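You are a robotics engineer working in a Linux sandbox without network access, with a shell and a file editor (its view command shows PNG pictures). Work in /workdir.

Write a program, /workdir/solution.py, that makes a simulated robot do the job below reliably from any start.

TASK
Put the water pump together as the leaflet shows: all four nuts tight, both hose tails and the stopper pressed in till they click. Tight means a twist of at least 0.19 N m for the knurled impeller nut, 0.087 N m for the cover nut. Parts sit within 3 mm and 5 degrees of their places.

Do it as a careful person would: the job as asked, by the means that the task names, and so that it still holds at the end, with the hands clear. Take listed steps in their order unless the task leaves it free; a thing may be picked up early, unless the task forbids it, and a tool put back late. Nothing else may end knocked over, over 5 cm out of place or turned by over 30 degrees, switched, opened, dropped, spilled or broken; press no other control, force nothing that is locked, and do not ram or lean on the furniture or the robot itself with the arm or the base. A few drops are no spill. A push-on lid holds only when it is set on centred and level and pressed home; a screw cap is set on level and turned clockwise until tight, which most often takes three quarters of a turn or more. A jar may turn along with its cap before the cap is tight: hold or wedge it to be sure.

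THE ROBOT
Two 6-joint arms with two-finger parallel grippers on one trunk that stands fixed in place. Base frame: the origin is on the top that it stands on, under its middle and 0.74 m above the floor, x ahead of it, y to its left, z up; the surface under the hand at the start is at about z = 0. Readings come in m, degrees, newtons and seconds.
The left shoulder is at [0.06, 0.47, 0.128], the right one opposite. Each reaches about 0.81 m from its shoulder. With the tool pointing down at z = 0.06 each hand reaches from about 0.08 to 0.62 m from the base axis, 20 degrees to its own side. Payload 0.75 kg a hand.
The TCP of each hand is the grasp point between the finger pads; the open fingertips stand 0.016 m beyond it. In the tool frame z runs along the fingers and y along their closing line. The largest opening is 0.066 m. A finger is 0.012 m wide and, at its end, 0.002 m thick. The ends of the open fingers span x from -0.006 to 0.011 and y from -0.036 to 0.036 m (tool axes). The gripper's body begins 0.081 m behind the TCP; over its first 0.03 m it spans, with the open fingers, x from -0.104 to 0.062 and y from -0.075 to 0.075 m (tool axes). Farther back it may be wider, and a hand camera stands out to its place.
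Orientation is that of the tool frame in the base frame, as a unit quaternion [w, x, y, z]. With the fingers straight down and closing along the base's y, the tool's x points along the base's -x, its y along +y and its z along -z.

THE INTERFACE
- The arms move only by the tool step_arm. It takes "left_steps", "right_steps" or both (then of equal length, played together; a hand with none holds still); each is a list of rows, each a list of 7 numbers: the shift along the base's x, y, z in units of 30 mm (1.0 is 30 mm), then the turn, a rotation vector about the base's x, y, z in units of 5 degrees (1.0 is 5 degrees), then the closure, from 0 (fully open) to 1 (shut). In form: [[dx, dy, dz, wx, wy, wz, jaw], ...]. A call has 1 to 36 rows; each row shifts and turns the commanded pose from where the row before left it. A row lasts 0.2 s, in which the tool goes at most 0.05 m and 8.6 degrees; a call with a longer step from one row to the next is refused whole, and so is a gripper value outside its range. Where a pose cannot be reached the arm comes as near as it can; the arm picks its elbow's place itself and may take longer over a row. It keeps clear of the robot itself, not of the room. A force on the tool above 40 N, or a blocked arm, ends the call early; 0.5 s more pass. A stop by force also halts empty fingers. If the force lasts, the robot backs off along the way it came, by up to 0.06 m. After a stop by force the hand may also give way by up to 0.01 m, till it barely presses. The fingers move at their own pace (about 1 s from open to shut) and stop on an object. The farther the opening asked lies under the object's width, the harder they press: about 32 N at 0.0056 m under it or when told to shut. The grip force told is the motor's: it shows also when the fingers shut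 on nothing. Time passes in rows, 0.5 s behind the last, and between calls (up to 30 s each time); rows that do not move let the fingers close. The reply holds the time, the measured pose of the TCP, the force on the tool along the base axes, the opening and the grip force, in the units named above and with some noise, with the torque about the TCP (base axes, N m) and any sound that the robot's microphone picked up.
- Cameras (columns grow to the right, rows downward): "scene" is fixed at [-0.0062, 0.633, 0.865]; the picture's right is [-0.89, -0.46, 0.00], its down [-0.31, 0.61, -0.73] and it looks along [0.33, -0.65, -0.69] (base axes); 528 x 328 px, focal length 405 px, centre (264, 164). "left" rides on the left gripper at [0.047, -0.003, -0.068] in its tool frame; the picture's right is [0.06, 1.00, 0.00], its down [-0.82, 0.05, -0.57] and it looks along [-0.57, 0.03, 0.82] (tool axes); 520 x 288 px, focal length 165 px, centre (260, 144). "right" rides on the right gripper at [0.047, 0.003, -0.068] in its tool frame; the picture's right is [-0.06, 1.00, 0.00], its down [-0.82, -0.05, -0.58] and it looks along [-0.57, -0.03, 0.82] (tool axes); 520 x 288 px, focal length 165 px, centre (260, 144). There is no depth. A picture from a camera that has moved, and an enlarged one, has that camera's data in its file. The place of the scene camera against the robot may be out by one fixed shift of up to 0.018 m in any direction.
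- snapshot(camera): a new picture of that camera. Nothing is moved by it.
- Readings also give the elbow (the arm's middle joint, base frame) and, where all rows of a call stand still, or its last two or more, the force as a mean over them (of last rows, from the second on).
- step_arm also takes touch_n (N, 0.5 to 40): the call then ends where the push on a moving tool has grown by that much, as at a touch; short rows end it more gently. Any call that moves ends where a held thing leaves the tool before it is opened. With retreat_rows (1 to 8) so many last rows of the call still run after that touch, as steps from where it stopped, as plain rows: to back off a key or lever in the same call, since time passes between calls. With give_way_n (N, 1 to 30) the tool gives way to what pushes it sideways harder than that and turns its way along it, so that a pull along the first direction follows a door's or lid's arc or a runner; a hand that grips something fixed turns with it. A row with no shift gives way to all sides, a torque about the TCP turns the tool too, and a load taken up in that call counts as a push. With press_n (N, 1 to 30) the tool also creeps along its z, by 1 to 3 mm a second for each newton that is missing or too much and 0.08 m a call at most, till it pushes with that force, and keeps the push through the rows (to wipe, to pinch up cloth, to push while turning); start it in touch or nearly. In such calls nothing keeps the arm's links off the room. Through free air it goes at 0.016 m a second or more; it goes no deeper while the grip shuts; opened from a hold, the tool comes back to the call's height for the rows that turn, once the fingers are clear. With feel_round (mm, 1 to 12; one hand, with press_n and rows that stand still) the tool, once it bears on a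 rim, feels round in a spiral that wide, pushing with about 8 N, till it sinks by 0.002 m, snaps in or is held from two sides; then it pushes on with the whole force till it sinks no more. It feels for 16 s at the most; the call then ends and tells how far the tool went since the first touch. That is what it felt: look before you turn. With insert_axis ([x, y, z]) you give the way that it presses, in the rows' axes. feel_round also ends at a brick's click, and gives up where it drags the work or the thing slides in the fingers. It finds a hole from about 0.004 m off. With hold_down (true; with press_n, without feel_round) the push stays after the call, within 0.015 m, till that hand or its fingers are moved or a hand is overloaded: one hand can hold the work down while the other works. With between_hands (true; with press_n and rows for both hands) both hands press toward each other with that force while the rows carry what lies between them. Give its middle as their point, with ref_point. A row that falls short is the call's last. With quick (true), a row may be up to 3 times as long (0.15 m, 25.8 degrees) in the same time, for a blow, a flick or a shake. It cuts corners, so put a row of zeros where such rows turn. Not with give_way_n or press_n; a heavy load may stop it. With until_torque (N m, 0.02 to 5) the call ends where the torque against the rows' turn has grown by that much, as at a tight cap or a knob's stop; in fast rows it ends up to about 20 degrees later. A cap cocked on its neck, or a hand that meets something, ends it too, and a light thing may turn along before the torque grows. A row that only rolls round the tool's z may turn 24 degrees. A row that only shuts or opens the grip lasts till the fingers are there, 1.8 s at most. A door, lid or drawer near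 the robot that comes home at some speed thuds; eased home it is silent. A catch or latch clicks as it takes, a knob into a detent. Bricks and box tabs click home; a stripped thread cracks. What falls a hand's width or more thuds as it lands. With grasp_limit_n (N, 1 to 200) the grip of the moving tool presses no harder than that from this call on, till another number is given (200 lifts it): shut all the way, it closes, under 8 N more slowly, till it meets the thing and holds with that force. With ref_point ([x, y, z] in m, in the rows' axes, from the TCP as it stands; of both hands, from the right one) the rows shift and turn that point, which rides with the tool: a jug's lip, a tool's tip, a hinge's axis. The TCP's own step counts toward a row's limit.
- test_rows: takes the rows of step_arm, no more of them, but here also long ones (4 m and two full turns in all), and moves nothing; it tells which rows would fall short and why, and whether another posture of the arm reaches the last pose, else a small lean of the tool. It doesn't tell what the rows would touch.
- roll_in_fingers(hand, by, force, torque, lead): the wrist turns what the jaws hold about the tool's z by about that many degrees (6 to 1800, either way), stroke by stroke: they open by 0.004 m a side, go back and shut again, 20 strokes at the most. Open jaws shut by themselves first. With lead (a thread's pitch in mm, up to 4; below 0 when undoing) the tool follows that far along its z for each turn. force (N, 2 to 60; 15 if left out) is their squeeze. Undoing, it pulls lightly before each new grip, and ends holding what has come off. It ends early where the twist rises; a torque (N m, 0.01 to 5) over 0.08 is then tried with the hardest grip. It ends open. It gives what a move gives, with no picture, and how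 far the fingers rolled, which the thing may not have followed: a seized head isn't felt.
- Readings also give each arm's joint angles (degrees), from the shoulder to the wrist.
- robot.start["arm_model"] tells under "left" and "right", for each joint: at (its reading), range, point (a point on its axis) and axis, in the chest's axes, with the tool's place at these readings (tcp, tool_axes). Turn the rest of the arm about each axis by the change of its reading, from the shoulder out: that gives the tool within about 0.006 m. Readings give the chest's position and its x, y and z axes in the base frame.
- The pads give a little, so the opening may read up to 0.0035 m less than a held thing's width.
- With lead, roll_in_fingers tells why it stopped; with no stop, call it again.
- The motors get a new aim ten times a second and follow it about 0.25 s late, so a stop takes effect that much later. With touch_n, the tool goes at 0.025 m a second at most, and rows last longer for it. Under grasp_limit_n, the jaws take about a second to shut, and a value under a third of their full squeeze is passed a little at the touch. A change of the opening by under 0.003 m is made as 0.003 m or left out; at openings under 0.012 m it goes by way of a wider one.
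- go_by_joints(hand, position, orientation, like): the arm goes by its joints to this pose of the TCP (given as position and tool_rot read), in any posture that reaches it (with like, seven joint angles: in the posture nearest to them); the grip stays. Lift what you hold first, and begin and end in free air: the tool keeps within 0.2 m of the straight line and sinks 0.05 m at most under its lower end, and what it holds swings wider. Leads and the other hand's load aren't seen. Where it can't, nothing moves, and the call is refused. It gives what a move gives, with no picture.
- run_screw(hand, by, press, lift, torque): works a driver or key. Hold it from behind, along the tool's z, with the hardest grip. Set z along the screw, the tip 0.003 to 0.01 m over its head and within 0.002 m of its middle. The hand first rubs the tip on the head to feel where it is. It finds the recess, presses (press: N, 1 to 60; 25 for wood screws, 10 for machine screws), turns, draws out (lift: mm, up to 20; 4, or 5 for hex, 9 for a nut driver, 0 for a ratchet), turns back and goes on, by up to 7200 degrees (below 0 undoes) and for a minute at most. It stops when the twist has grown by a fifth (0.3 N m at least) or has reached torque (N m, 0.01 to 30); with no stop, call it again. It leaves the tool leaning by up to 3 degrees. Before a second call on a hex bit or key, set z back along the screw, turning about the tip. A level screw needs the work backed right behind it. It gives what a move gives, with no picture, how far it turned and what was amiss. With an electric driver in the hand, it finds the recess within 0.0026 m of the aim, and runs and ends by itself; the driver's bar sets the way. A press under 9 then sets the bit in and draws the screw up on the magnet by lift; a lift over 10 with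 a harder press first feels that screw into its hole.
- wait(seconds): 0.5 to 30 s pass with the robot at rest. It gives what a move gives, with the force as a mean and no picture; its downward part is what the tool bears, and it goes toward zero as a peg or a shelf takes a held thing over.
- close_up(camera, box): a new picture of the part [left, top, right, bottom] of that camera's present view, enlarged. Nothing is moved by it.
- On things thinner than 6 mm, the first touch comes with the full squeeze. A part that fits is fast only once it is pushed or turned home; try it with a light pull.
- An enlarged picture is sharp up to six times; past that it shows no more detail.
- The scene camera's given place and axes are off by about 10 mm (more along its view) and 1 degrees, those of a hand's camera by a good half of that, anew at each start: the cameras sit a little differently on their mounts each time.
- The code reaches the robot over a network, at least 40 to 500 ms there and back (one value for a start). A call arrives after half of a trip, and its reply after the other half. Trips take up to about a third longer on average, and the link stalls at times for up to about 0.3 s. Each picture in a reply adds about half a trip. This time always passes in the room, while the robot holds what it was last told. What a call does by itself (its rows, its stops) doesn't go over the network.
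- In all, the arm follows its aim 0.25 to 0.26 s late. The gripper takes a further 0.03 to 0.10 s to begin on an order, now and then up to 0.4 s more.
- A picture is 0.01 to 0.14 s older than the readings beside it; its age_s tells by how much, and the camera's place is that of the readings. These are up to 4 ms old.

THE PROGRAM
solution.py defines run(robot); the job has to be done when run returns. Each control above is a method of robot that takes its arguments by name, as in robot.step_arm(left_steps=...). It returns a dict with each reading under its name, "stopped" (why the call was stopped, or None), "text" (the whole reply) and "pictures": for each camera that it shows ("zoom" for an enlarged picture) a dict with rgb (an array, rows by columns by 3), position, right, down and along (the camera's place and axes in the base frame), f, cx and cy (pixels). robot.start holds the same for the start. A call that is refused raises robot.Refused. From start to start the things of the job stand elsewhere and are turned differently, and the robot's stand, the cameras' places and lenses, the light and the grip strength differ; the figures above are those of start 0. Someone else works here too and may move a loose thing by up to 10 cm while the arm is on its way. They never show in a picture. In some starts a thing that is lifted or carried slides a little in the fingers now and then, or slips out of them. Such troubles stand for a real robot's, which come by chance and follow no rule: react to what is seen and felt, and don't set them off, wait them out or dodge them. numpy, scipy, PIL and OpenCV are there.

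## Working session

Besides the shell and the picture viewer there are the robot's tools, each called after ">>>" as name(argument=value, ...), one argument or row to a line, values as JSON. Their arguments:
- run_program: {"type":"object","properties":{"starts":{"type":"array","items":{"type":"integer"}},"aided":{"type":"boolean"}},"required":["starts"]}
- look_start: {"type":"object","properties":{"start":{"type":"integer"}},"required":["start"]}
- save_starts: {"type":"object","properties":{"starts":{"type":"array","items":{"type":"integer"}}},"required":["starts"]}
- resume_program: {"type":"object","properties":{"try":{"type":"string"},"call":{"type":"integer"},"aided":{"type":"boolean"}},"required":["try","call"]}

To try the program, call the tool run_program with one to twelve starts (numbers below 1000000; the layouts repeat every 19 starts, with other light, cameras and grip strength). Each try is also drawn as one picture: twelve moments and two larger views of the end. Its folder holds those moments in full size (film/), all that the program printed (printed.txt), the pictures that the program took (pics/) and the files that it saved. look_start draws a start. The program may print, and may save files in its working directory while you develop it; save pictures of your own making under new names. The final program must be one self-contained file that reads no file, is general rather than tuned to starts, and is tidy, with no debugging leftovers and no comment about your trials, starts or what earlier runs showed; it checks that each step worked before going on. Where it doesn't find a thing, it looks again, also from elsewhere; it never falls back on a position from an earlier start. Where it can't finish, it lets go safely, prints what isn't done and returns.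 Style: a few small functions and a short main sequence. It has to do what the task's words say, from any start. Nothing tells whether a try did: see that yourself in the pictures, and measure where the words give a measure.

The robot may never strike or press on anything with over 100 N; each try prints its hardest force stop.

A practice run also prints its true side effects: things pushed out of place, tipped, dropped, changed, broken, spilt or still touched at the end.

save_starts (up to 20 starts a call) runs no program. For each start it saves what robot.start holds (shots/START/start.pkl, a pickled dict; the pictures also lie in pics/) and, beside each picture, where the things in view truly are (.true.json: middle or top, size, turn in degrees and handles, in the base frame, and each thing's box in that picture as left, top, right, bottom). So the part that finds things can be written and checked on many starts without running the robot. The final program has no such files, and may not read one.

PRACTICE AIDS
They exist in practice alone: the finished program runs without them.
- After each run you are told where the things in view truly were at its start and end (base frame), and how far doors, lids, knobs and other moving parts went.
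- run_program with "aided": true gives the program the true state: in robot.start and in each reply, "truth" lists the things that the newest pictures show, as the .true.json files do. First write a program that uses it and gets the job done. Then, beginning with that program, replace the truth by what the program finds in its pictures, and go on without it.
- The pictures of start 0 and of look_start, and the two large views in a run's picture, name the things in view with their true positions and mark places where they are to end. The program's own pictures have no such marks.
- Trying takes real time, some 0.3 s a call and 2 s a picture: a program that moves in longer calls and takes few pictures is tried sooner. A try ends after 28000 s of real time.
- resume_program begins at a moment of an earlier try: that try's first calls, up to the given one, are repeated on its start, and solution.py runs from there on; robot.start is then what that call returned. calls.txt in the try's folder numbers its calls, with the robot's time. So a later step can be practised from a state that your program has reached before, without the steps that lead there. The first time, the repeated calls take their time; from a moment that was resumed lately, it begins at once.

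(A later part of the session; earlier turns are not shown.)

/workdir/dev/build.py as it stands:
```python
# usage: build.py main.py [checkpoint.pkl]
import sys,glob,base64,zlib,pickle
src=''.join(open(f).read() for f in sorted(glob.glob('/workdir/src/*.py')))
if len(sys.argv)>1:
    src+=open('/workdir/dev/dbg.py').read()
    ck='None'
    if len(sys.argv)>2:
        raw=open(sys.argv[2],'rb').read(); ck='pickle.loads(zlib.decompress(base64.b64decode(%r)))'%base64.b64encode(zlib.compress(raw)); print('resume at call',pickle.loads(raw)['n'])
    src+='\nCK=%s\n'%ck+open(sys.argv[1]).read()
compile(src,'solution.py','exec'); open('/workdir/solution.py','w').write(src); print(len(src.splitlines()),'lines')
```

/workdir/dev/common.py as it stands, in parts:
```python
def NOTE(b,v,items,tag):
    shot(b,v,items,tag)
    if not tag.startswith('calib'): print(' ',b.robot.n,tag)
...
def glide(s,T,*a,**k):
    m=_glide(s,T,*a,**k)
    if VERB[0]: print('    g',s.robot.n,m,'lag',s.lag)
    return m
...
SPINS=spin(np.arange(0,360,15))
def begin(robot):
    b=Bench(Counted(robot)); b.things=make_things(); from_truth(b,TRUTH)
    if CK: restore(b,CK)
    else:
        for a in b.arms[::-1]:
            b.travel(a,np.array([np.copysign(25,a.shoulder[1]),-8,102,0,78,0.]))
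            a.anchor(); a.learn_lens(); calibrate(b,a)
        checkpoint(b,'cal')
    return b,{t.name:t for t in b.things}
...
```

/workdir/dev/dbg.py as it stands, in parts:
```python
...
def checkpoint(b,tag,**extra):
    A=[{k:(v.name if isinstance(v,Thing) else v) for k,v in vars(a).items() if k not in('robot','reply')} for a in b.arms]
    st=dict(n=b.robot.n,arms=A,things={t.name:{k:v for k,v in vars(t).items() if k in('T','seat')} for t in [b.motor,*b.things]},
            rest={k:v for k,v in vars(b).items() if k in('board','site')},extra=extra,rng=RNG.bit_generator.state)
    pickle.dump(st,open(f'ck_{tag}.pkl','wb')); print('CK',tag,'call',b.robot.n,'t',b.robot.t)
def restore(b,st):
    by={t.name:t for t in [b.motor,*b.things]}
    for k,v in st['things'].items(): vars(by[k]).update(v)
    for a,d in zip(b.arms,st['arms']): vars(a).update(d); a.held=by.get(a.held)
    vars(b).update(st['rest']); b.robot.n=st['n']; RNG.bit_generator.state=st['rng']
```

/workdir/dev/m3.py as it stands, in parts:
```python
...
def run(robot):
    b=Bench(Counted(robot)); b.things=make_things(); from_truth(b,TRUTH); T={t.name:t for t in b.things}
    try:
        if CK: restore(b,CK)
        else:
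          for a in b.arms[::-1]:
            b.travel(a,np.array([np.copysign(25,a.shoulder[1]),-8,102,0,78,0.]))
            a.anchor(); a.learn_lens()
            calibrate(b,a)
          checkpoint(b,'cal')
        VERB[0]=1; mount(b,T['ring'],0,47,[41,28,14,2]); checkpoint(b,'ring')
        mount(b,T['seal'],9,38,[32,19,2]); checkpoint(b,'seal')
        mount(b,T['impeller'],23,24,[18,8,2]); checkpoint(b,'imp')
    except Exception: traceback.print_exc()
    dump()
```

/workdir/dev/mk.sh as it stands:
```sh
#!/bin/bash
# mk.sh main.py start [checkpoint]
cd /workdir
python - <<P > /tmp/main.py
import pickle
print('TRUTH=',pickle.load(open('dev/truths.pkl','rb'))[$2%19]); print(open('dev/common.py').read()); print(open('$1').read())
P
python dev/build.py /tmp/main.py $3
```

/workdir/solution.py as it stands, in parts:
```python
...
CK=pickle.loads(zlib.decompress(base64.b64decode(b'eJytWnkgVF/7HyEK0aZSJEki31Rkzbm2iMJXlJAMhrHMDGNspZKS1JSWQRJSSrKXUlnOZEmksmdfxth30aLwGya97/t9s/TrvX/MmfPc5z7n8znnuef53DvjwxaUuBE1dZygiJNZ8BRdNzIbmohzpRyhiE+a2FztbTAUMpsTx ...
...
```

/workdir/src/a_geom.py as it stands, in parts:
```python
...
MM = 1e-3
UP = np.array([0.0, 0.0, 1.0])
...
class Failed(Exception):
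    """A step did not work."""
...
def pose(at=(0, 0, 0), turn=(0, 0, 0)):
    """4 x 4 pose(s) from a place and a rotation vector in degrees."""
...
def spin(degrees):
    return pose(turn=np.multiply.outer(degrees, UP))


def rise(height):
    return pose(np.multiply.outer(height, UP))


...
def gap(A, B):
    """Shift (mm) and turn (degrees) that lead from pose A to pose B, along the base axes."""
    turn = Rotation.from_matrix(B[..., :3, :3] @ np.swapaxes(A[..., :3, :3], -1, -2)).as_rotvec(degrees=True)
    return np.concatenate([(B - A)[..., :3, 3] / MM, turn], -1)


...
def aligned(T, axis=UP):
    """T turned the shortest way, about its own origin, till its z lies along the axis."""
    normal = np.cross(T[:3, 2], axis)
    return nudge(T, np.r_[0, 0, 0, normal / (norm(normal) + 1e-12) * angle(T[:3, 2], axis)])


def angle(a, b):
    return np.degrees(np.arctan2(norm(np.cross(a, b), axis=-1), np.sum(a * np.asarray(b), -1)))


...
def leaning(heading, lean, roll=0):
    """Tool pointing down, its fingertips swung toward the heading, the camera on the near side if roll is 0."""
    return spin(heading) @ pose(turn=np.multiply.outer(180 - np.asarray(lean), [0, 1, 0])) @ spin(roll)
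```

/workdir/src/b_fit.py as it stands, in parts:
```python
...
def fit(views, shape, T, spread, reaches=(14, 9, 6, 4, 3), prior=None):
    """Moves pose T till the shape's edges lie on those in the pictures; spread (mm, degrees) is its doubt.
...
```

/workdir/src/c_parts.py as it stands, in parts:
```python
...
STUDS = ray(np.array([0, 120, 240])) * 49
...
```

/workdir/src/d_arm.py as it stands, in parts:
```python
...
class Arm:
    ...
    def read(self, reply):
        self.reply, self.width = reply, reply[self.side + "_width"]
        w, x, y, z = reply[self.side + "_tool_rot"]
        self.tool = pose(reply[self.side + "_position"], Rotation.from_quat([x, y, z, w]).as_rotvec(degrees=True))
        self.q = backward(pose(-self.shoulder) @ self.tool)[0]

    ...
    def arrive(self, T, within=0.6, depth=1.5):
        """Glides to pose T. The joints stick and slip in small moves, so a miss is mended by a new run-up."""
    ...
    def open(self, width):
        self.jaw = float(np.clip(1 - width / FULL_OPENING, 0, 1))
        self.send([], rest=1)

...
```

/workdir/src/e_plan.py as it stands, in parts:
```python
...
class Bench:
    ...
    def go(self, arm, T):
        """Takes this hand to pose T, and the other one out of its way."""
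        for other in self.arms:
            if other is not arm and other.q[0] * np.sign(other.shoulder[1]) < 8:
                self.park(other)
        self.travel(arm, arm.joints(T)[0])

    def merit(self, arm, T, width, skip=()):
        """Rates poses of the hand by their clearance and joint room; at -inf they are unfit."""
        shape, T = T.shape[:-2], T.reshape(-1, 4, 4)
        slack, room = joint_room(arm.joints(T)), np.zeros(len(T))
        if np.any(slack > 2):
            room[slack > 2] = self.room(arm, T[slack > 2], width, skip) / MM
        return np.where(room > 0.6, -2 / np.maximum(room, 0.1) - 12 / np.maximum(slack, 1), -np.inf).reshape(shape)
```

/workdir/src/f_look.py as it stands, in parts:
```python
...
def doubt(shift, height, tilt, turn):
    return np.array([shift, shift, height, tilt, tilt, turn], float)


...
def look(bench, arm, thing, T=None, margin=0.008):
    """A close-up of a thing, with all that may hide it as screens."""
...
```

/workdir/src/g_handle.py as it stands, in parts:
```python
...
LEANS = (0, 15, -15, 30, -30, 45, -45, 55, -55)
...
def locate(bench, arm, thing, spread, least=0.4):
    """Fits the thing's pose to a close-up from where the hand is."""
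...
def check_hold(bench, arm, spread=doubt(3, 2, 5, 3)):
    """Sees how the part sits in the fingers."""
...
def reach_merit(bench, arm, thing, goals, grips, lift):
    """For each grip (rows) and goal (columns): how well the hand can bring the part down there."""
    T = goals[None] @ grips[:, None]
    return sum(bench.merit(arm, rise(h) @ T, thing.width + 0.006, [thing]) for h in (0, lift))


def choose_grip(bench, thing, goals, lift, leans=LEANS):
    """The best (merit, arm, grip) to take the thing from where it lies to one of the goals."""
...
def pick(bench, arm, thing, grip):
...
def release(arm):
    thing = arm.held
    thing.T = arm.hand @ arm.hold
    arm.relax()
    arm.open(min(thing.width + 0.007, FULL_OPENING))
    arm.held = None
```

```bash
cd /workdir && cat >> src/g_handle.py <<'E'


def seat_pose(thing):
    return thing.base.T @ thing.seat


def height_over_seat(bench, arm, thing):
    """Looks how far (mm) a part that was put on stands above its seat."""
    seat = seat_pose(thing)
    view = look(bench, arm, thing, seat @ rise(thing.entry * MM / 2), thing.entry * MM / 3 + 0.003)
    fits = [fit([view], thing.shape, seat @ rise(h * MM), doubt(1, 2, 1.5, 1), reaches=(10, 6, 4, 3))
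            for h in np.arange(-1, thing.entry + 3, 1.5)]
    T, share = max(fits, key=lambda f: f[1])
    NOTE(bench, view, [(thing.shape, T)], f"{thing.name} seat {share:.2f} {gap(seat, T)}")
    if share < 0.35:
        raise Failed(f"the {thing.name} is not on the pump")
    thing.T = T
    return gap(seat, T)[2]


def put_on(bench, arm, thing):
    """Threads the held part onto its seat, as far as it goes with a light push, and lets go."""
    lift = (thing.entry + 25) * MM
    seats = thing.seat @ thing.spins
    thing.seat = seats[reach_merit(bench, arm, thing, thing.base.T @ seats, inv(arm.hold)[None], lift)[0].argmax()]

    def over(height):
        return seat_pose(thing) @ rise(height * MM) @ inv(arm.hold)
    bench.go(arm, over(thing.entry + 30))
    for _ in range(4):
        arm.glide(over(thing.entry + 16), learn=0.8)
        check_hold(bench, arm)
        locate(bench, arm, thing.base, doubt(2, 2, 1, 1))
        print("  hover", arm.arrive(over(thing.entry + 2.5)))
        for height in [*np.arange(thing.entry - 7, 1, -9), -1]:
            miss = arm.glide(over(height), 3)
            print("  lower", height, miss, arm.reply[arm.side + "_force"])
            if miss[2] < -4:
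                break
        if height - miss[2] < thing.entry - 2.5:
            return release(arm)
        arm.glide(over(thing.entry + 28))
    raise Failed(f"the {thing.name} does not go on")


def press(bench, thing, top, opening):
    """Pushes a part home with the fingertips on a face that lies so many mm above its foot."""
    turn, lean = np.array(list(product(range(0, 360, 15), (0, 8, -8, 16, -16, 24, -24, 32, -32)))).T
    tips = rise(top * MM) @ leaning(turn, lean) @ pose(np.outer(-4 * np.sign(lean), [MM, 0, 0]))
    seat, lift = seat_pose(thing), gap(seat_pose(thing), thing.T)[2] * MM
    merits = [sum(bench.merit(arm, seat @ rise(h) @ tips, opening, [thing, bench.motor]) for h in (0, lift + 0.03))
              - np.abs(lean) / 4 for arm in bench.arms]
    which, best = np.unravel_index(np.argmax(merits), np.shape(merits))
    arm = bench.arms[which]
    print("  press", arm.side, lean[best], np.max(merits))
    arm.open(opening)
    bench.go(arm, seat @ rise(lift + 0.04) @ tips[best])
    arm.glide(seat @ rise(lift + 0.025) @ tips[best], learn=0.8)
    lift = height_over_seat(bench, arm, thing) * MM
    home = aligned(thing.T) @ rise(-lift) @ tips[best]
    arm.arrive(rise(lift + 0.004) @ home, within=0.8, depth=2.5)
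    aim, force = np.array([0, 0, lift + 0.004]), np.zeros(3)
    for _ in range(30):
        aim += np.r_[0.12 * force[:2] * (force[2] > 10), -np.clip((33 - force[2]) / 3.5, 1, 6)] * MM
        arm.glide(pose(aim) @ home, 2)
        force = np.array(arm.reply[arm.side + "_force"])
        print("   push", aim * 1e3, gap(home, arm.hand), force)
        if force[2] > 32:
            break
    arm.glide(rise(lift + 0.035) @ home, 3)
    return arm
E
python - <<'E'
s=open('/workdir/dev/common.py').read()
s=s.replace("    if CK: restore(b,CK)","""    T={t.name:t for t in b.things}
    def S(n,base,at,entry,spins=SPINS): t=T[n]; t.base=base; t.seat=pose(np.array(at)*MM); t.entry=entry; t.spins=spins
    S('ring',b.motor,(0,0,0),47); S('seal',b.motor,(0,0,9),38); S('impeller',b.motor,(0,0,23),24); S('knurled',b.motor,(0,0,37),10)
    S('gasket',b.motor,(0,0,0),30,spin(np.array([0,120,240]))); S('cover',b.motor,(0,0,3),27,spin(np.array([0])))
    for i in range(3): S(f'nut{i}',T['cover'],STUDS[i]+[0,0,7.4],19.6)
    S('black tail',T['cover'],(0,17.45,51.8),16); S('orange tail',T['cover'],(0,-17.45,51.8),16); S('stopper',T['cover'],(24,0,51.8),16)
    S('strainer',T['black tail'],(0,0,24),26)
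    if CK:
        for v in CK['things'].values():
            if v['seat'] is None: del v['seat']
        restore(b,CK)""")
s+='''
def fetch(b,th,leans=LEANS):
    m,a,g=choose_grip(b,th,seat_pose(th)@th.spins,(th.entry+25)*MM,leans); print(th.name,round(m,1),a and (a.side,round(angle(g[:3,2],-UP)),g[:3,3]*1e3))
    pick(b,a,th,g); return a
def mount(b,th):
    a=fetch(b,th); put_on(b,a,th); a.glide(rise(0.05)@a.hand,5); return a,height_over_seat(b,a,th)
def extra(r): return [l for l in r['text'].split('\\n') if not l.startswith(('left','right_','chest','t:'))]
'''
open('/workdir/dev/common.py','w').write(s)
E
cat > dev/m5.py <<'E'
def main(b,T):
    a=b.arms[1]; a.lag=np.array([.1,-1.4,-.4,0,0,.2])
    height_over_seat(b,a,T['seal']); a=press(b,T['seal'],14,0.015); height_over_seat(b,a,T['seal']); checkpoint(b,'seal')
    mount(b,T['impeller']); checkpoint(b,'imp')
    a=fetch(b,T['knurled']); checkpoint(b,'kpick')
    put_on(b,a,T['knurled']); a.glide(rise(0.04)@a.hand,5); height_over_seat(b,a,T['knurled']); checkpoint(b,'kput')
E
dev/mk.sh dev/m5.py 0 runs/023_start0/ck_seal.pkl
```

```text
resume at call 117
964 lines
```

>>> resume_program(
  try="023_start0",
  call=117,
)

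```text
start 0: the program ran to its end; ended at 248 s after 26 calls; force stops 0; side effects: none; picture: runs/025_start0/film.png
truly, at the start (base frame, m): ceramic seal ring middle [0.312, 0.094, 0.016], turned -84.0 degrees; sprung shaft seal middle [0.438, 0.002, 0.019], turned -85.0 degrees; brass impeller middle [0.202, 0.141, 0.019], turned 12.0 degrees; pump gasket middle [0.4, 0.095, 0.026], turned -90.0 degrees; pump cover middle [0.364, -0.424, 0.046], turned -46.0 degrees; inlet strainer middle [0.369, -0.277, 0.028], turned 25.0 degrees; knurled impeller nut middle [0.48, -0.179, 0.018], turned 180.0 degrees; cover nut middle [0.282, 0.016, 0.017], turned -177.0 degrees; cover nut middle [0.422, -0.238, 0.017], turned -177.0 degrees; cover nut middle [0.495, -0.133, 0.017], turned -176.0 degrees; black hose tail middle [0.17, -0.347, 0.014], turned 62.0 degrees; orange hose tail middle [0.491, -0.069, 0.026], turned 33.0 degrees; priming stopper middle [0.203, -0.145, 0.019], turned 133.0 degrees; pump motor middle [0.33, -0.15, 0.098], turned -90.0 degrees; pump work board middle [0.475, -0.15, 0.006], turned -90.0 degrees; nut driver middle [0.5, -0.35, 0.027], turned -90.0 degrees
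truly, at the end (base frame, m): ceramic seal ring middle [0.331, -0.149, 0.141], turned -90.0 degrees; sprung shaft seal middle [0.331, -0.149, 0.153], turned -102.0 degrees; brass impeller middle [0.202, 0.141, 0.019], turned 12.0 degrees; pump gasket middle [0.4, 0.095, 0.026], turned -90.0 degrees; pump cover middle [0.364, -0.424, 0.046], turned -46.0 degrees; knurled impeller nut middle [0.48, -0.179, 0.018], turned 180.0 degrees; black hose tail middle [0.17, -0.347, 0.014], turned 62.0 degrees; orange hose tail middle [0.491, -0.069, 0.026], turned 33.0 degrees; gasket rest middle [0.4, 0.095, 0.018], turned -90.0 degrees; pump motor middle [0.33, -0.15, 0.098], turned -90.0 degrees; pump work board middle [0.475, -0.15, 0.006], turned -90.0 degrees
  118 seal seat 0.74 [-0.   0.4 19.6 -0.1  1.5  0. ]
  press right 0 -0.880888555218794
  122 seal seat 0.72 [ 0.2  0.5 19.5  0.1  2.2 -0. ]
   push [ 0.   0.  17.5] [-0.1  0.3 19.7  0.3 -0.2 -0. ] [ 3.   4.3 16.9]
   push [ 0.4  0.5 12.9] [-0.   0.5 19.7  0.4 -0.4 -0.1] [ 2.   1.9 18.5]
   push [0.6 0.7 8.8] [ 0.2  0.7 16.7  0.6 -0.5 -0. ] [ 1.8  1.6 19.3]
   push [0.8 0.9 4.9] [ 0.1  0.6 13.8  0.6 -0.6 -0. ] [-1.7 -1.  20.4]
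   push [0.6 0.8 1.3] [ 0.5  0.8  9.1  0.7 -0.6 -0. ] [ 0.8  0.6 19.4]
   push [ 0.7  0.9 -2.6] [ 0.2  0.7  6.6  0.8 -0.7 -0. ] [ 0.2  0.7 19.7]
   push [ 0.7  1.  -6.4] [ 0.1  0.5  3.1  0.8 -0.7 -0. ] [-0.6  0.3 20.2]
   push [  0.7   1.  -10.1] [ 0.3  0.4  0.1  0.9 -0.7 -0.1] [-0.5  0.7 19.9]
   push [  0.6   1.1 -13.8] [ 0.4  0.5  0.1  1.2 -1.  -0. ] [ 0.  -1.  26.9]
   push [  0.6   1.  -15.5] [ 0.7  0.8 -0.   1.2 -1.  -0. ] [-1.8 -0.6 30.2]
   push [  0.4   0.9 -16.5] [ 0.8  0.7 -0.   1.4 -1.1 -0.1] [-1.1 -0.4 29.8]
   push [  0.3   0.9 -17.5] [ 0.7  0.7  0.1  1.6 -1.2 -0.1] [-0.4  0.3 31. ]
   push [  0.2   0.9 -18.5] [ 0.7  0.7  0.1  1.7 -1.3 -0.1] [ 0.5 -0.2 32.1]
  138 seal seat 0.57 [ 0.6 -0.6  2.7 -2.   1.4 -0. ]
CK seal call 138 t 236.7
impeller -4.3 ('right', 15, array([ 0.9, -0.5,  3.1]))
  141 impeller 0.45 [-4.2  0.7 -2.8  1.3 -0.4 -0. ]
  143 impeller 0.39 [ 0.2 -0.2  0.2 -0.1 -0.  -0. ]
n(*begin(robot))
         ~~~~^^^^^^^^^^^^^^^
  File "solution.py", line 961, in main
    mount(b,T['impeller']); checkpoint(b,'imp')
    ~~~~~^^^^^^^^^^^^^^^^^
  File "solution.py", line 955, in mount
    a=fetch(b,th); put_on(b,a,th); a.glide(rise(0.05)@a.hand,5); return a,height_over_seat(b,a,th)
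  File "solution.py", line 953, in fetch
    pick(b,a,th,g); return a
    ~~~~^^^^^^^^^^
  File "solution.py", line 753, in pick
    locate(bench, arm, thing, doubt(1.5, 1.5, 2, 2))
    ~~~~~~^^^^^^^^^^^^^^^^^^^^^^^^^^^^^^^^^^^^^^^^^^
  File "solution.py", line 713, in locate
    raise Failed(f"the {thing.name} is not where it should be")
<run_path>.Failed: the impeller is not where it should be
```

```bash
cd /workdir && head -32 runs/025_start0/printed.txt | cut -c1-130
```

```text
  118 seal seat 0.74 [-0.   0.4 19.6 -0.1  1.5  0. ]
  press right 0 -0.880888555218794
  122 seal seat 0.72 [ 0.2  0.5 19.5  0.1  2.2 -0. ]
   push [ 0.   0.  17.5] [-0.1  0.3 19.7  0.3 -0.2 -0. ] [ 3.   4.3 16.9]
   push [ 0.4  0.5 12.9] [-0.   0.5 19.7  0.4 -0.4 -0.1] [ 2.   1.9 18.5]
   push [0.6 0.7 8.8] [ 0.2  0.7 16.7  0.6 -0.5 -0. ] [ 1.8  1.6 19.3]
   push [0.8 0.9 4.9] [ 0.1  0.6 13.8  0.6 -0.6 -0. ] [-1.7 -1.  20.4]
   push [0.6 0.8 1.3] [ 0.5  0.8  9.1  0.7 -0.6 -0. ] [ 0.8  0.6 19.4]
   push [ 0.7  0.9 -2.6] [ 0.2  0.7  6.6  0.8 -0.7 -0. ] [ 0.2  0.7 19.7]
   push [ 0.7  1.  -6.4] [ 0.1  0.5  3.1  0.8 -0.7 -0. ] [-0.6  0.3 20.2]
   push [  0.7   1.  -10.1] [ 0.3  0.4  0.1  0.9 -0.7 -0.1] [-0.5  0.7 19.9]
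   push [  0.6   1.1 -13.8] [ 0.4  0.5  0.1  1.2 -1.  -0. ] [ 0.  -1.  26.9]
   push [  0.6   1.  -15.5] [ 0.7  0.8 -0.   1.2 -1.  -0. ] [-1.8 -0.6 30.2]
   push [  0.4   0.9 -16.5] [ 0.8  0.7 -0.   1.4 -1.1 -0.1] [-1.1 -0.4 29.8]
   push [  0.3   0.9 -17.5] [ 0.7  0.7  0.1  1.6 -1.2 -0.1] [-0.4  0.3 31. ]
   push [  0.2   0.9 -18.5] [ 0.7  0.7  0.1  1.7 -1.3 -0.1] [ 0.5 -0.2 32.1]
  138 seal seat 0.57 [ 0.6 -0.6  2.7 -2.   1.4 -0. ]
CK seal call 138 t 236.7
impeller -4.3 ('right', 15, array([ 0.9, -0.5,  3.1]))
  141 impeller 0.45 [-4.2  0.7 -2.8  1.3 -0.4 -0. ]
  143 impeller 0.39 [ 0.2 -0.2  0.2 -0.1 -0.  -0. ]
n(*begin(robot))
         ~~~~^^^^^^^^^^^^^^^
  File "solution.py", line 961, in main
    mount(b,T['impeller']); checkpoint(b,'imp')
    ~~~~~^^^^^^^^^^^^^^^^^
  File "solution.py", line 955, in mount
    a=fetch(b,th); put_on(b,a,th); a.glide(rise(0.05)@a.hand,5); return a,height_over_seat(b,a,th)
  File "solution.py", line 953, in fetch
    pick(b,a,th,g); return a
    ~~~~^^^^^^^^^^
  File "solution.py", line 753, in pick
```

```bash
cd /workdir && ls && wc -l src/* dev/*.py && cat src/a_geom.py src/b_fit.py
```

```text
dev
pics
runs
shots
solution.py
src
start0
tab.py
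  117 src/a_geom.py
  178 src/b_fit.py
   59 src/c_parts.py
  158 src/d_arm.py
  114 src/e_plan.py
   72 src/f_look.py
  147 src/g_handle.py
   31 dev/armfit.py
   10 dev/build.py
   70 dev/common.py
   38 dev/dbg.py
   10 dev/e1.py
   11 dev/e2.py
   24 dev/e3.py
   17 dev/e4.py
   18 dev/e5.py
    7 dev/e6.py
   10 dev/m1.py
   17 dev/m2.py
   31 dev/m3.py
   18 dev/m4.py
    6 dev/m5.py
   17 dev/meas_cover.py
   33 dev/meas_fing.py
   10 dev/meas_motor.py
   25 dev/meas_parts.py
   15 dev/mont.py
    9 dev/off.py
   11 dev/plot.py
   49 dev/tools.py
  114 dev/vis0.py
   79 dev/xlib.py
 1525 total
"""Assembles the water pump as its leaflet shows, with two soft arms and their hand cameras."""
from itertools import product

import cv2
import numpy as np
from numpy.linalg import inv, norm
from scipy.optimize import least_squares
from scipy.spatial.transform import Rotation

MM = 1e-3
UP = np.array([0.0, 0.0, 1.0])
RNG = np.random.default_rng(0)


class Failed(Exception):
    """A step did not work."""


# ---------------------------------------------------------------- poses

def pose(at=(0, 0, 0), turn=(0, 0, 0)):
    """4 x 4 pose(s) from a place and a rotation vector in degrees."""
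    at, turn = np.broadcast_arrays(np.asarray(at, float), np.asarray(turn, float))
    T = np.zeros(at.shape[:-1] + (4, 4))
    T[..., :3, :3] = Rotation.from_rotvec(turn.reshape(-1, 3), degrees=True).as_matrix().reshape(at.shape + (3,))
    T[..., :3, 3], T[..., 3, 3] = at, 1
    return T


def spin(degrees):
    return pose(turn=np.multiply.outer(degrees, UP))


def rise(height):
    return pose(np.multiply.outer(height, UP))


def carry(T, points):
    return np.asarray(points, float) @ np.swapaxes(T[..., :3, :3], -1, -2) + (T[:3, 3] if T.ndim == 2 else T[:, None, :3, 3])


def gap(A, B):
    """Shift (mm) and turn (degrees) that lead from pose A to pose B, along the base axes."""
    turn = Rotation.from_matrix(B[..., :3, :3] @ np.swapaxes(A[..., :3, :3], -1, -2)).as_rotvec(degrees=True)
    return np.concatenate([(B - A)[..., :3, 3] / MM, turn], -1)


def nudge(T, step):
    """The inverse of gap: T shifted, and turned about its own origin."""
    step = np.asarray(step, float)
    out = pose(turn=step[..., 3:]) @ T
    out[..., :3, 3] = T[..., :3, 3] + step[..., :3] * MM
    return out


def aligned(T, axis=UP):
    """T turned the shortest way, about its own origin, till its z lies along the axis."""
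    normal = np.cross(T[:3, 2], axis)
    return nudge(T, np.r_[0, 0, 0, normal / (norm(normal) + 1e-12) * angle(T[:3, 2], axis)])


def angle(a, b):
    return np.degrees(np.arctan2(norm(np.cross(a, b), axis=-1), np.sum(a * np.asarray(b), -1)))


def bearing(v):
    return np.degrees(np.arctan2(v[1], v[0]))


def ray(degrees):
    return np.stack([np.cos(np.radians(degrees)), np.sin(np.radians(degrees)), 0 * np.asarray(degrees)], -1)


# ---------------------------------------------------------------- arm kinematics

UPPER_ARM, FOREARM, HAND = 0.3059, 0.3000, 0.1997
WRIST_TO_TOOL = np.array([[0, 0, 1], [0, 1, 0], [-1, 0, 0.0]])
JOINT_LOW = np.array([-165, -85, 15, -165, 8, -170])
JOINT_HIGH = np.array([165, 78, 160, 165, 122, 170])


def forward(q):
    """Elbow, wrist and tool pose, from the shoulder, for rows of six joint angles."""
    q = np.atleast_2d(q)
    upper = Rotation.from_euler("ZY", q[:, :2], degrees=True)
    fore = Rotation.from_euler("ZY", np.c_[q[:, 0], q[:, 1] + q[:, 2] - 90], degrees=True)
    elbow = upper.apply([0, 0, UPPER_ARM])
    wrist = elbow + fore.apply([FOREARM, 0, 0])
    T = np.tile(np.eye(4), (len(q), 1, 1))
    T[:, :3, :3] = (fore * Rotation.from_euler("XYX", q[:, 3:], degrees=True)).as_matrix() @ WRIST_TO_TOOL
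    T[:, :3, 3] = wrist + HAND * T[:, :3, 2]
    return elbow, wrist, T


def backward(T):
    """Joint angles, elbow up, for tool poses seen from the shoulder; out of reach gives a straight elbow."""
    T = T.reshape(-1, 4, 4)
    wrist = T[:, :3, 3] - HAND * T[:, :3, 2]
    d = norm(wrist, axis=1)
    pan = np.arctan2(wrist[:, 1], wrist[:, 0])
    bend = np.arccos(np.clip((d * d - UPPER_ARM ** 2 - FOREARM ** 2) / (2 * UPPER_ARM * FOREARM), -1, 1))
    lift = np.arccos(wrist[:, 2] / d) - np.arctan2(FOREARM * np.sin(bend), UPPER_ARM + FOREARM * np.cos(bend))
    fore = Rotation.from_euler("ZY", np.c_[pan, lift + bend - np.pi / 2]).as_matrix()
    M = np.swapaxes(fore, 1, 2) @ T[:, :3, :3] @ WRIST_TO_TOOL.T
    return np.degrees(np.c_[pan, lift, bend, np.arctan2(M[:, 1, 0], -M[:, 2, 0]),
                            np.arccos(np.clip(M[:, 0, 0], -1, 1)), np.arctan2(M[:, 0, 1], M[:, 0, 2])])


def joint_room(q):
    """Degrees left to the nearest joint limit."""
    return np.minimum(q - JOINT_LOW, JOINT_HIGH - q).min(-1)


def leaning(heading, lean, roll=0):
    """Tool pointing down, its fingertips swung toward the heading, the camera on the near side if roll is 0."""
    return spin(heading) @ pose(turn=np.multiply.outer(180 - np.asarray(lean), [0, 1, 0])) @ spin(roll)


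# ---------------------------------------------------------------- shapes and their fit to pictures

class Shape:
    """A solid made of turned bodies. A body is (x, y, sides, profile); sides is 0 for a round one.

    A profile runs from below outward, up and inward. Each corner reads "radius height paint" (mm; the paint is
    that of the next face), with a "~" behind it where no clear edge shows."""

    def __init__(self, *bodies, lines=()):
        faces, self.paint, self.blocks, edges = [], [], [], [self.line(*line) for line in lines]
        for x, y, sides, text in bodies:
            profile = [entry.split() for entry in text.split(",")]
            corner = np.array([entry[:2] for entry in profile], float)
            out = np.diff(corner, axis=0)[:, ::-1] * [1, -1]
            out /= norm(out, axis=1, keepdims=True)
            for i, (r, z) in enumerate(corner):
                if i < len(out):
                    faces.append([x, y, r, z, *corner[i + 1], sides])
                    self.paint.append(profile[i][2])
                    if corner[i + 1, 1] > z + 1:
                        widest = max(r, corner[i + 1, 0]) * (1.1 if sides else 1)
                        self.blocks.append(np.array([x, y, corner[:, 0].min() or -99, widest, z, corner[i + 1, 1]]) * MM)
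                if r > 0 and profile[i][-1] != "~":
                    edges.append(self.rim(np.array([x, y, z]), r, sides, out[max(i - 1, 0)], out[min(i, len(out) - 1)]))
                if sides and i < len(out) and out[i, 0] > 0.99:
                    edges += [self.line(p + z * UP, p + corner[i + 1, 1] * UP, ray(a - 30), ray(a + 30))
                              for a in range(30, 390, 60) for p in [[x, y, 0] + ray(a) * r * 1.1547]]
        self.faces = np.array(faces, float).reshape(-1, 7) * MM
        self.fixed = np.concatenate(edges, 1)
        self.middle = (self.fixed[0].min(0) + self.fixed[0].max(0)) / 2
        self.radius = norm(self.fixed[0] - self.middle, axis=1).max()

    @staticmethod
    def line(a, b, left=(1, 0, 0), right=(-1, 0, 0)):
        """Samples of a straight edge: place, direction and the normals of the two faces that meet there."""
        a, b = np.array(a, float), np.array(b, float)
        places = np.linspace(a, b, int(norm(b - a) / 1.2) + 3)[1:-1] * MM
        return np.array(np.broadcast_arrays(places, (b - a) / norm(b - a), left, right))

    @staticmethod
    def rim(centre, r, sides, before, after):
        count = 6 * int(np.clip(r * 0.8, 3, 20))
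        around = (np.arange(count) + 0.5) * 360 / count
        facing = np.round(around / 60) * 60 if sides else around
        places = centre + ray(around) * r / np.cos(np.radians(around - facing))[:, None]
        return np.array([places * MM, ray(facing + 90), *[ray(facing) * n[0] + UP * n[1] for n in (before, after)]])

    def edges(self, eye):
        """Samples of the sharp edges, and of the outlines of round walls as seen from the eye."""
        f = self.faces
        x, y, r0, z0, r1, z1 = f[(f[:, 5] - f[:, 3] > 2.5 * MM) & (f[:, 6] == 0), :6].T[:, :, None, None]
        slope, along = (r1 - r0) / (z1 - z0), np.linspace(0.1, 0.9, 7)
        half = np.arccos(np.clip((r0 + slope * (eye[2] - z0)) / np.hypot(eye[0] - x, eye[1] - y), -1, 1))
        around = np.arctan2(eye[1] - y, eye[0] - x) + half * np.array([[1], [-1]]) + 0 * along
        c, s, r = np.cos(around), np.sin(around), r0 + along * (r1 - r0)
        rows = [(x + r * c, y + r * s, z0 + along * (z1 - z0)), (slope * c, slope * s, 1), (c, s, -slope), (c, s, -slope)]
        outline = np.array([np.stack(np.broadcast_arrays(*row), -1).reshape(-1, 3) for row in rows])
        return np.concatenate([self.fixed, outline], 1)

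    def distance(self, points):
        """A lower bound of each point's distance from the solid; negative inside."""
        x, y, bore, wide, low, high = np.array(self.blocks).T[:, :, None]
        r, z = np.hypot(points[:, 0] - x, points[:, 1] - y), points[:, 2]
        return np.maximum(np.maximum(r - wide, bore - r), np.maximum(low - z, z - high)).min(0)

    def cast(self, origin, way):
        """For each ray, where (in units of its way) it first meets the solid, and on which face."""
        if not len(self.faces):
            return np.full(len(way), np.inf), np.zeros(len(way), int)
        x, y, r0, z0, r1, z1 = self.faces.T[:6, :, None]
        ox, oy, oz = np.broadcast_to(origin, way.shape).T
        ox, oy, (dx, dy, dz), flat = ox - x, oy - y, way.T, z0 == z1
        with np.errstate(all="ignore"):
            slope = np.where(flat, 0, (r1 - r0) / (z1 - z0))
            r = r0 + slope * (oz - z0)
            a, b = dx * dx + dy * dy - (slope * dz) ** 2, ox * dx + oy * dy - slope * dz * r
            root = np.sqrt(b * b - a * (ox * ox + oy * oy - r * r))
            t = (z0 - oz) / dz
            r = np.hypot(ox + t * dx, oy + t * dy)
            first = np.where(flat & (t > 0) & ((r - r0) * (r - r1) <= 0), t, np.inf)
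            for t in ((-b - root) / a, (-b + root) / a):
                z = oz + t * dz
                first = np.where(~flat & (t > 0) & ((z - z0) * (z - z1) <= 0) & (t < first), t, first)
        return first.min(0), first.argmin(0)


class View:
    """A picture with the pose of its camera. Screens are (shape, pose) of things that may hide others."""

    def __init__(self, picture, T, fingers=()):
        self.rgb, self.f, self.T = picture["rgb"], picture["f"], T
        self.centre = np.array([picture["cx"], picture["cy"]]) - 0.5
        self.size = np.array(self.rgb.shape[1::-1])
        self.tone = cv2.GaussianBlur(np.sqrt(self.rgb.astype(np.float32)) * 16, (0, 0), 0.8)
        self.fingers, self.screens = fingers, []

    def pixels(self, points):
        seen = carry(inv(self.T), points)
        return self.f * seen[..., :2] / np.maximum(seen[..., 2:], 1e-3) + self.centre

    def rays(self, pixels):
        return np.concatenate([(pixels - self.centre) / self.f, np.ones_like(pixels[..., :1])], -1) @ self.T[:3, :3].T

    def on_plane(self, pixels, height):
        way = self.rays(np.asarray(pixels, float))
        return self.T[:3, 3] + way * (height - self.T[2, 3]) / np.minimum(way[..., 2:], -1e-3)

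    def shows(self, points):
        """Which points lie in the picture and behind neither a finger nor a screen."""
        px, eye = self.pixels(points), self.T[:3, 3]
        clear = np.all((px > 3) & (px < self.size - 4), 1)
        for planes in self.fingers:
            start, end = planes[:, :3] @ eye + planes[:, 3], points @ planes[:, :3].T + planes[:, 3]
            t = start / (start - end + 1e-12)
            clear &= np.where(end < start, t, 0).max(1) >= np.where(end >= start, t, 1).min(1).clip(max=1)
        for shape, T in self.screens:
            local = carry(inv(T), points)
            clear &= shape.cast(local, carry(inv(T), eye) - local)[0] > 1
        return clear

    def match(self, shape, T, reach):
        """Looks for the shape's visible edges near where pose T puts them.

        Gives the model points, the pixels found, the edges' normals in the picture and weights from 0 to 1."""
        eye = carry(inv(T), self.T[:3, 3])
        place, way, left, right = shape.edges(eye)
        sight = (eye - place) / norm(eye - place, axis=1, keepdims=True)
        keep = np.flatnonzero(np.maximum((left * sight).sum(1), (right * sight).sum(1)) > -0.01)
        lifted = (place + (left + right) * 0.15 * MM)[keep]
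        keep = keep[(shape.cast(lifted, eye - lifted)[0] > 1) & self.shows(carry(T, lifted))]
        if not len(keep):
            return np.zeros((0, 3)), np.zeros((0, 2)), np.zeros((0, 2)), np.zeros(0)
        px = self.pixels(carry(T, place[keep]))
        along = self.pixels(carry(T, place[keep] + way[keep] * 1e-4)) - px
        along /= norm(along, axis=1, keepdims=True) + 1e-12
        across, steps = along[:, ::-1] * [-1, 1], np.arange(-reach - 2.0, reach + 3)
        line = px[:, None] + across[:, None] * steps[:, None]
        profile = sum(cv2.remap(self.tone, (line + side * along[:, None]).astype(np.float32), None, cv2.INTER_LINEAR,
                                borderMode=cv2.BORDER_REPLICATE) for side in (-1.5, 0, 1.5)) / 3
        slope = norm(profile[:, 2:] - profile[:, :-2], axis=2) / 2
        mid = slope[:, 1:-1]
        peak = (mid >= slope[:, :-2]) & (mid >= slope[:, 2:])
        j = (peak * (np.minimum(mid, 12) + 0.1 * mid) * np.exp(-(steps[2:-2] / reach) ** 2)).argmax(1)
        i = np.arange(len(j))
        a, b, c = slope[i, j], slope[i, j + 1], slope[i, j + 2]
        offset = steps[j + 2] + np.clip(0.5 * (a - c) / np.minimum(a - 2 * b + c, -1e-6), -0.5, 0.5)
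        return place[keep], px + across * offset[:, None], across, np.clip((b - 1.5) / 5, 0, 1) * peak[i, j]


def fit(views, shape, T, spread, reaches=(14, 9, 6, 4, 3), prior=None):
    """Moves pose T till the shape's edges lie on those in the pictures; spread (mm, degrees) is its doubt.

    Gives the pose and the share of the visible edges that were found."""
    prior, stiff = T if prior is None else prior, np.diag(np.asarray(spread, float) ** -2)
    for reach in reaches:
        found = [view.match(shape, T, reach) for view in views]
        for _ in range(2):
            H, g, hits = stiff.copy(), stiff @ gap(T, prior), []
            for view, (place, px, across, weight) in zip(views, found):
                world = carry(T, place)
                seen = carry(inv(view.T), world)
                miss = ((px - view.f * seen[:, :2] / seen[:, 2:] - view.centre) * across).sum(1)
                pull = np.c_[across, -(across * seen[:, :2]).sum(1) / seen[:, 2]] * view.f / seen[:, 2:] @ view.T[:3, :3].T
                J = np.c_[pull * MM, np.radians(np.cross(world - T[:3, 3], pull))]
                w = weight / (1 + (3.5 * miss / reach) ** 2) ** 1.5 / (reach / 2) ** 2
                H, g = H + J.T @ (J * w[:, None]), g + J.T @ (w * miss)
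                hits.append(weight * np.exp(-(miss / 1.2) ** 2))
            T = nudge(T, np.linalg.solve(H, g))
    hits = np.concatenate(hits)
    return T, hits.sum() / max(len(hits), 20)


def best_fit(views, shape, T, spread, tries=8, **how):
    """The best of several fits that begin round pose T."""
    starts = [T] + [nudge(T, RNG.normal(size=6) * spread * 0.7) for _ in range(tries - 1)]
    return max((fit(views, shape, start, spread, prior=T, **how) for start in starts), key=lambda f: f[1])
```

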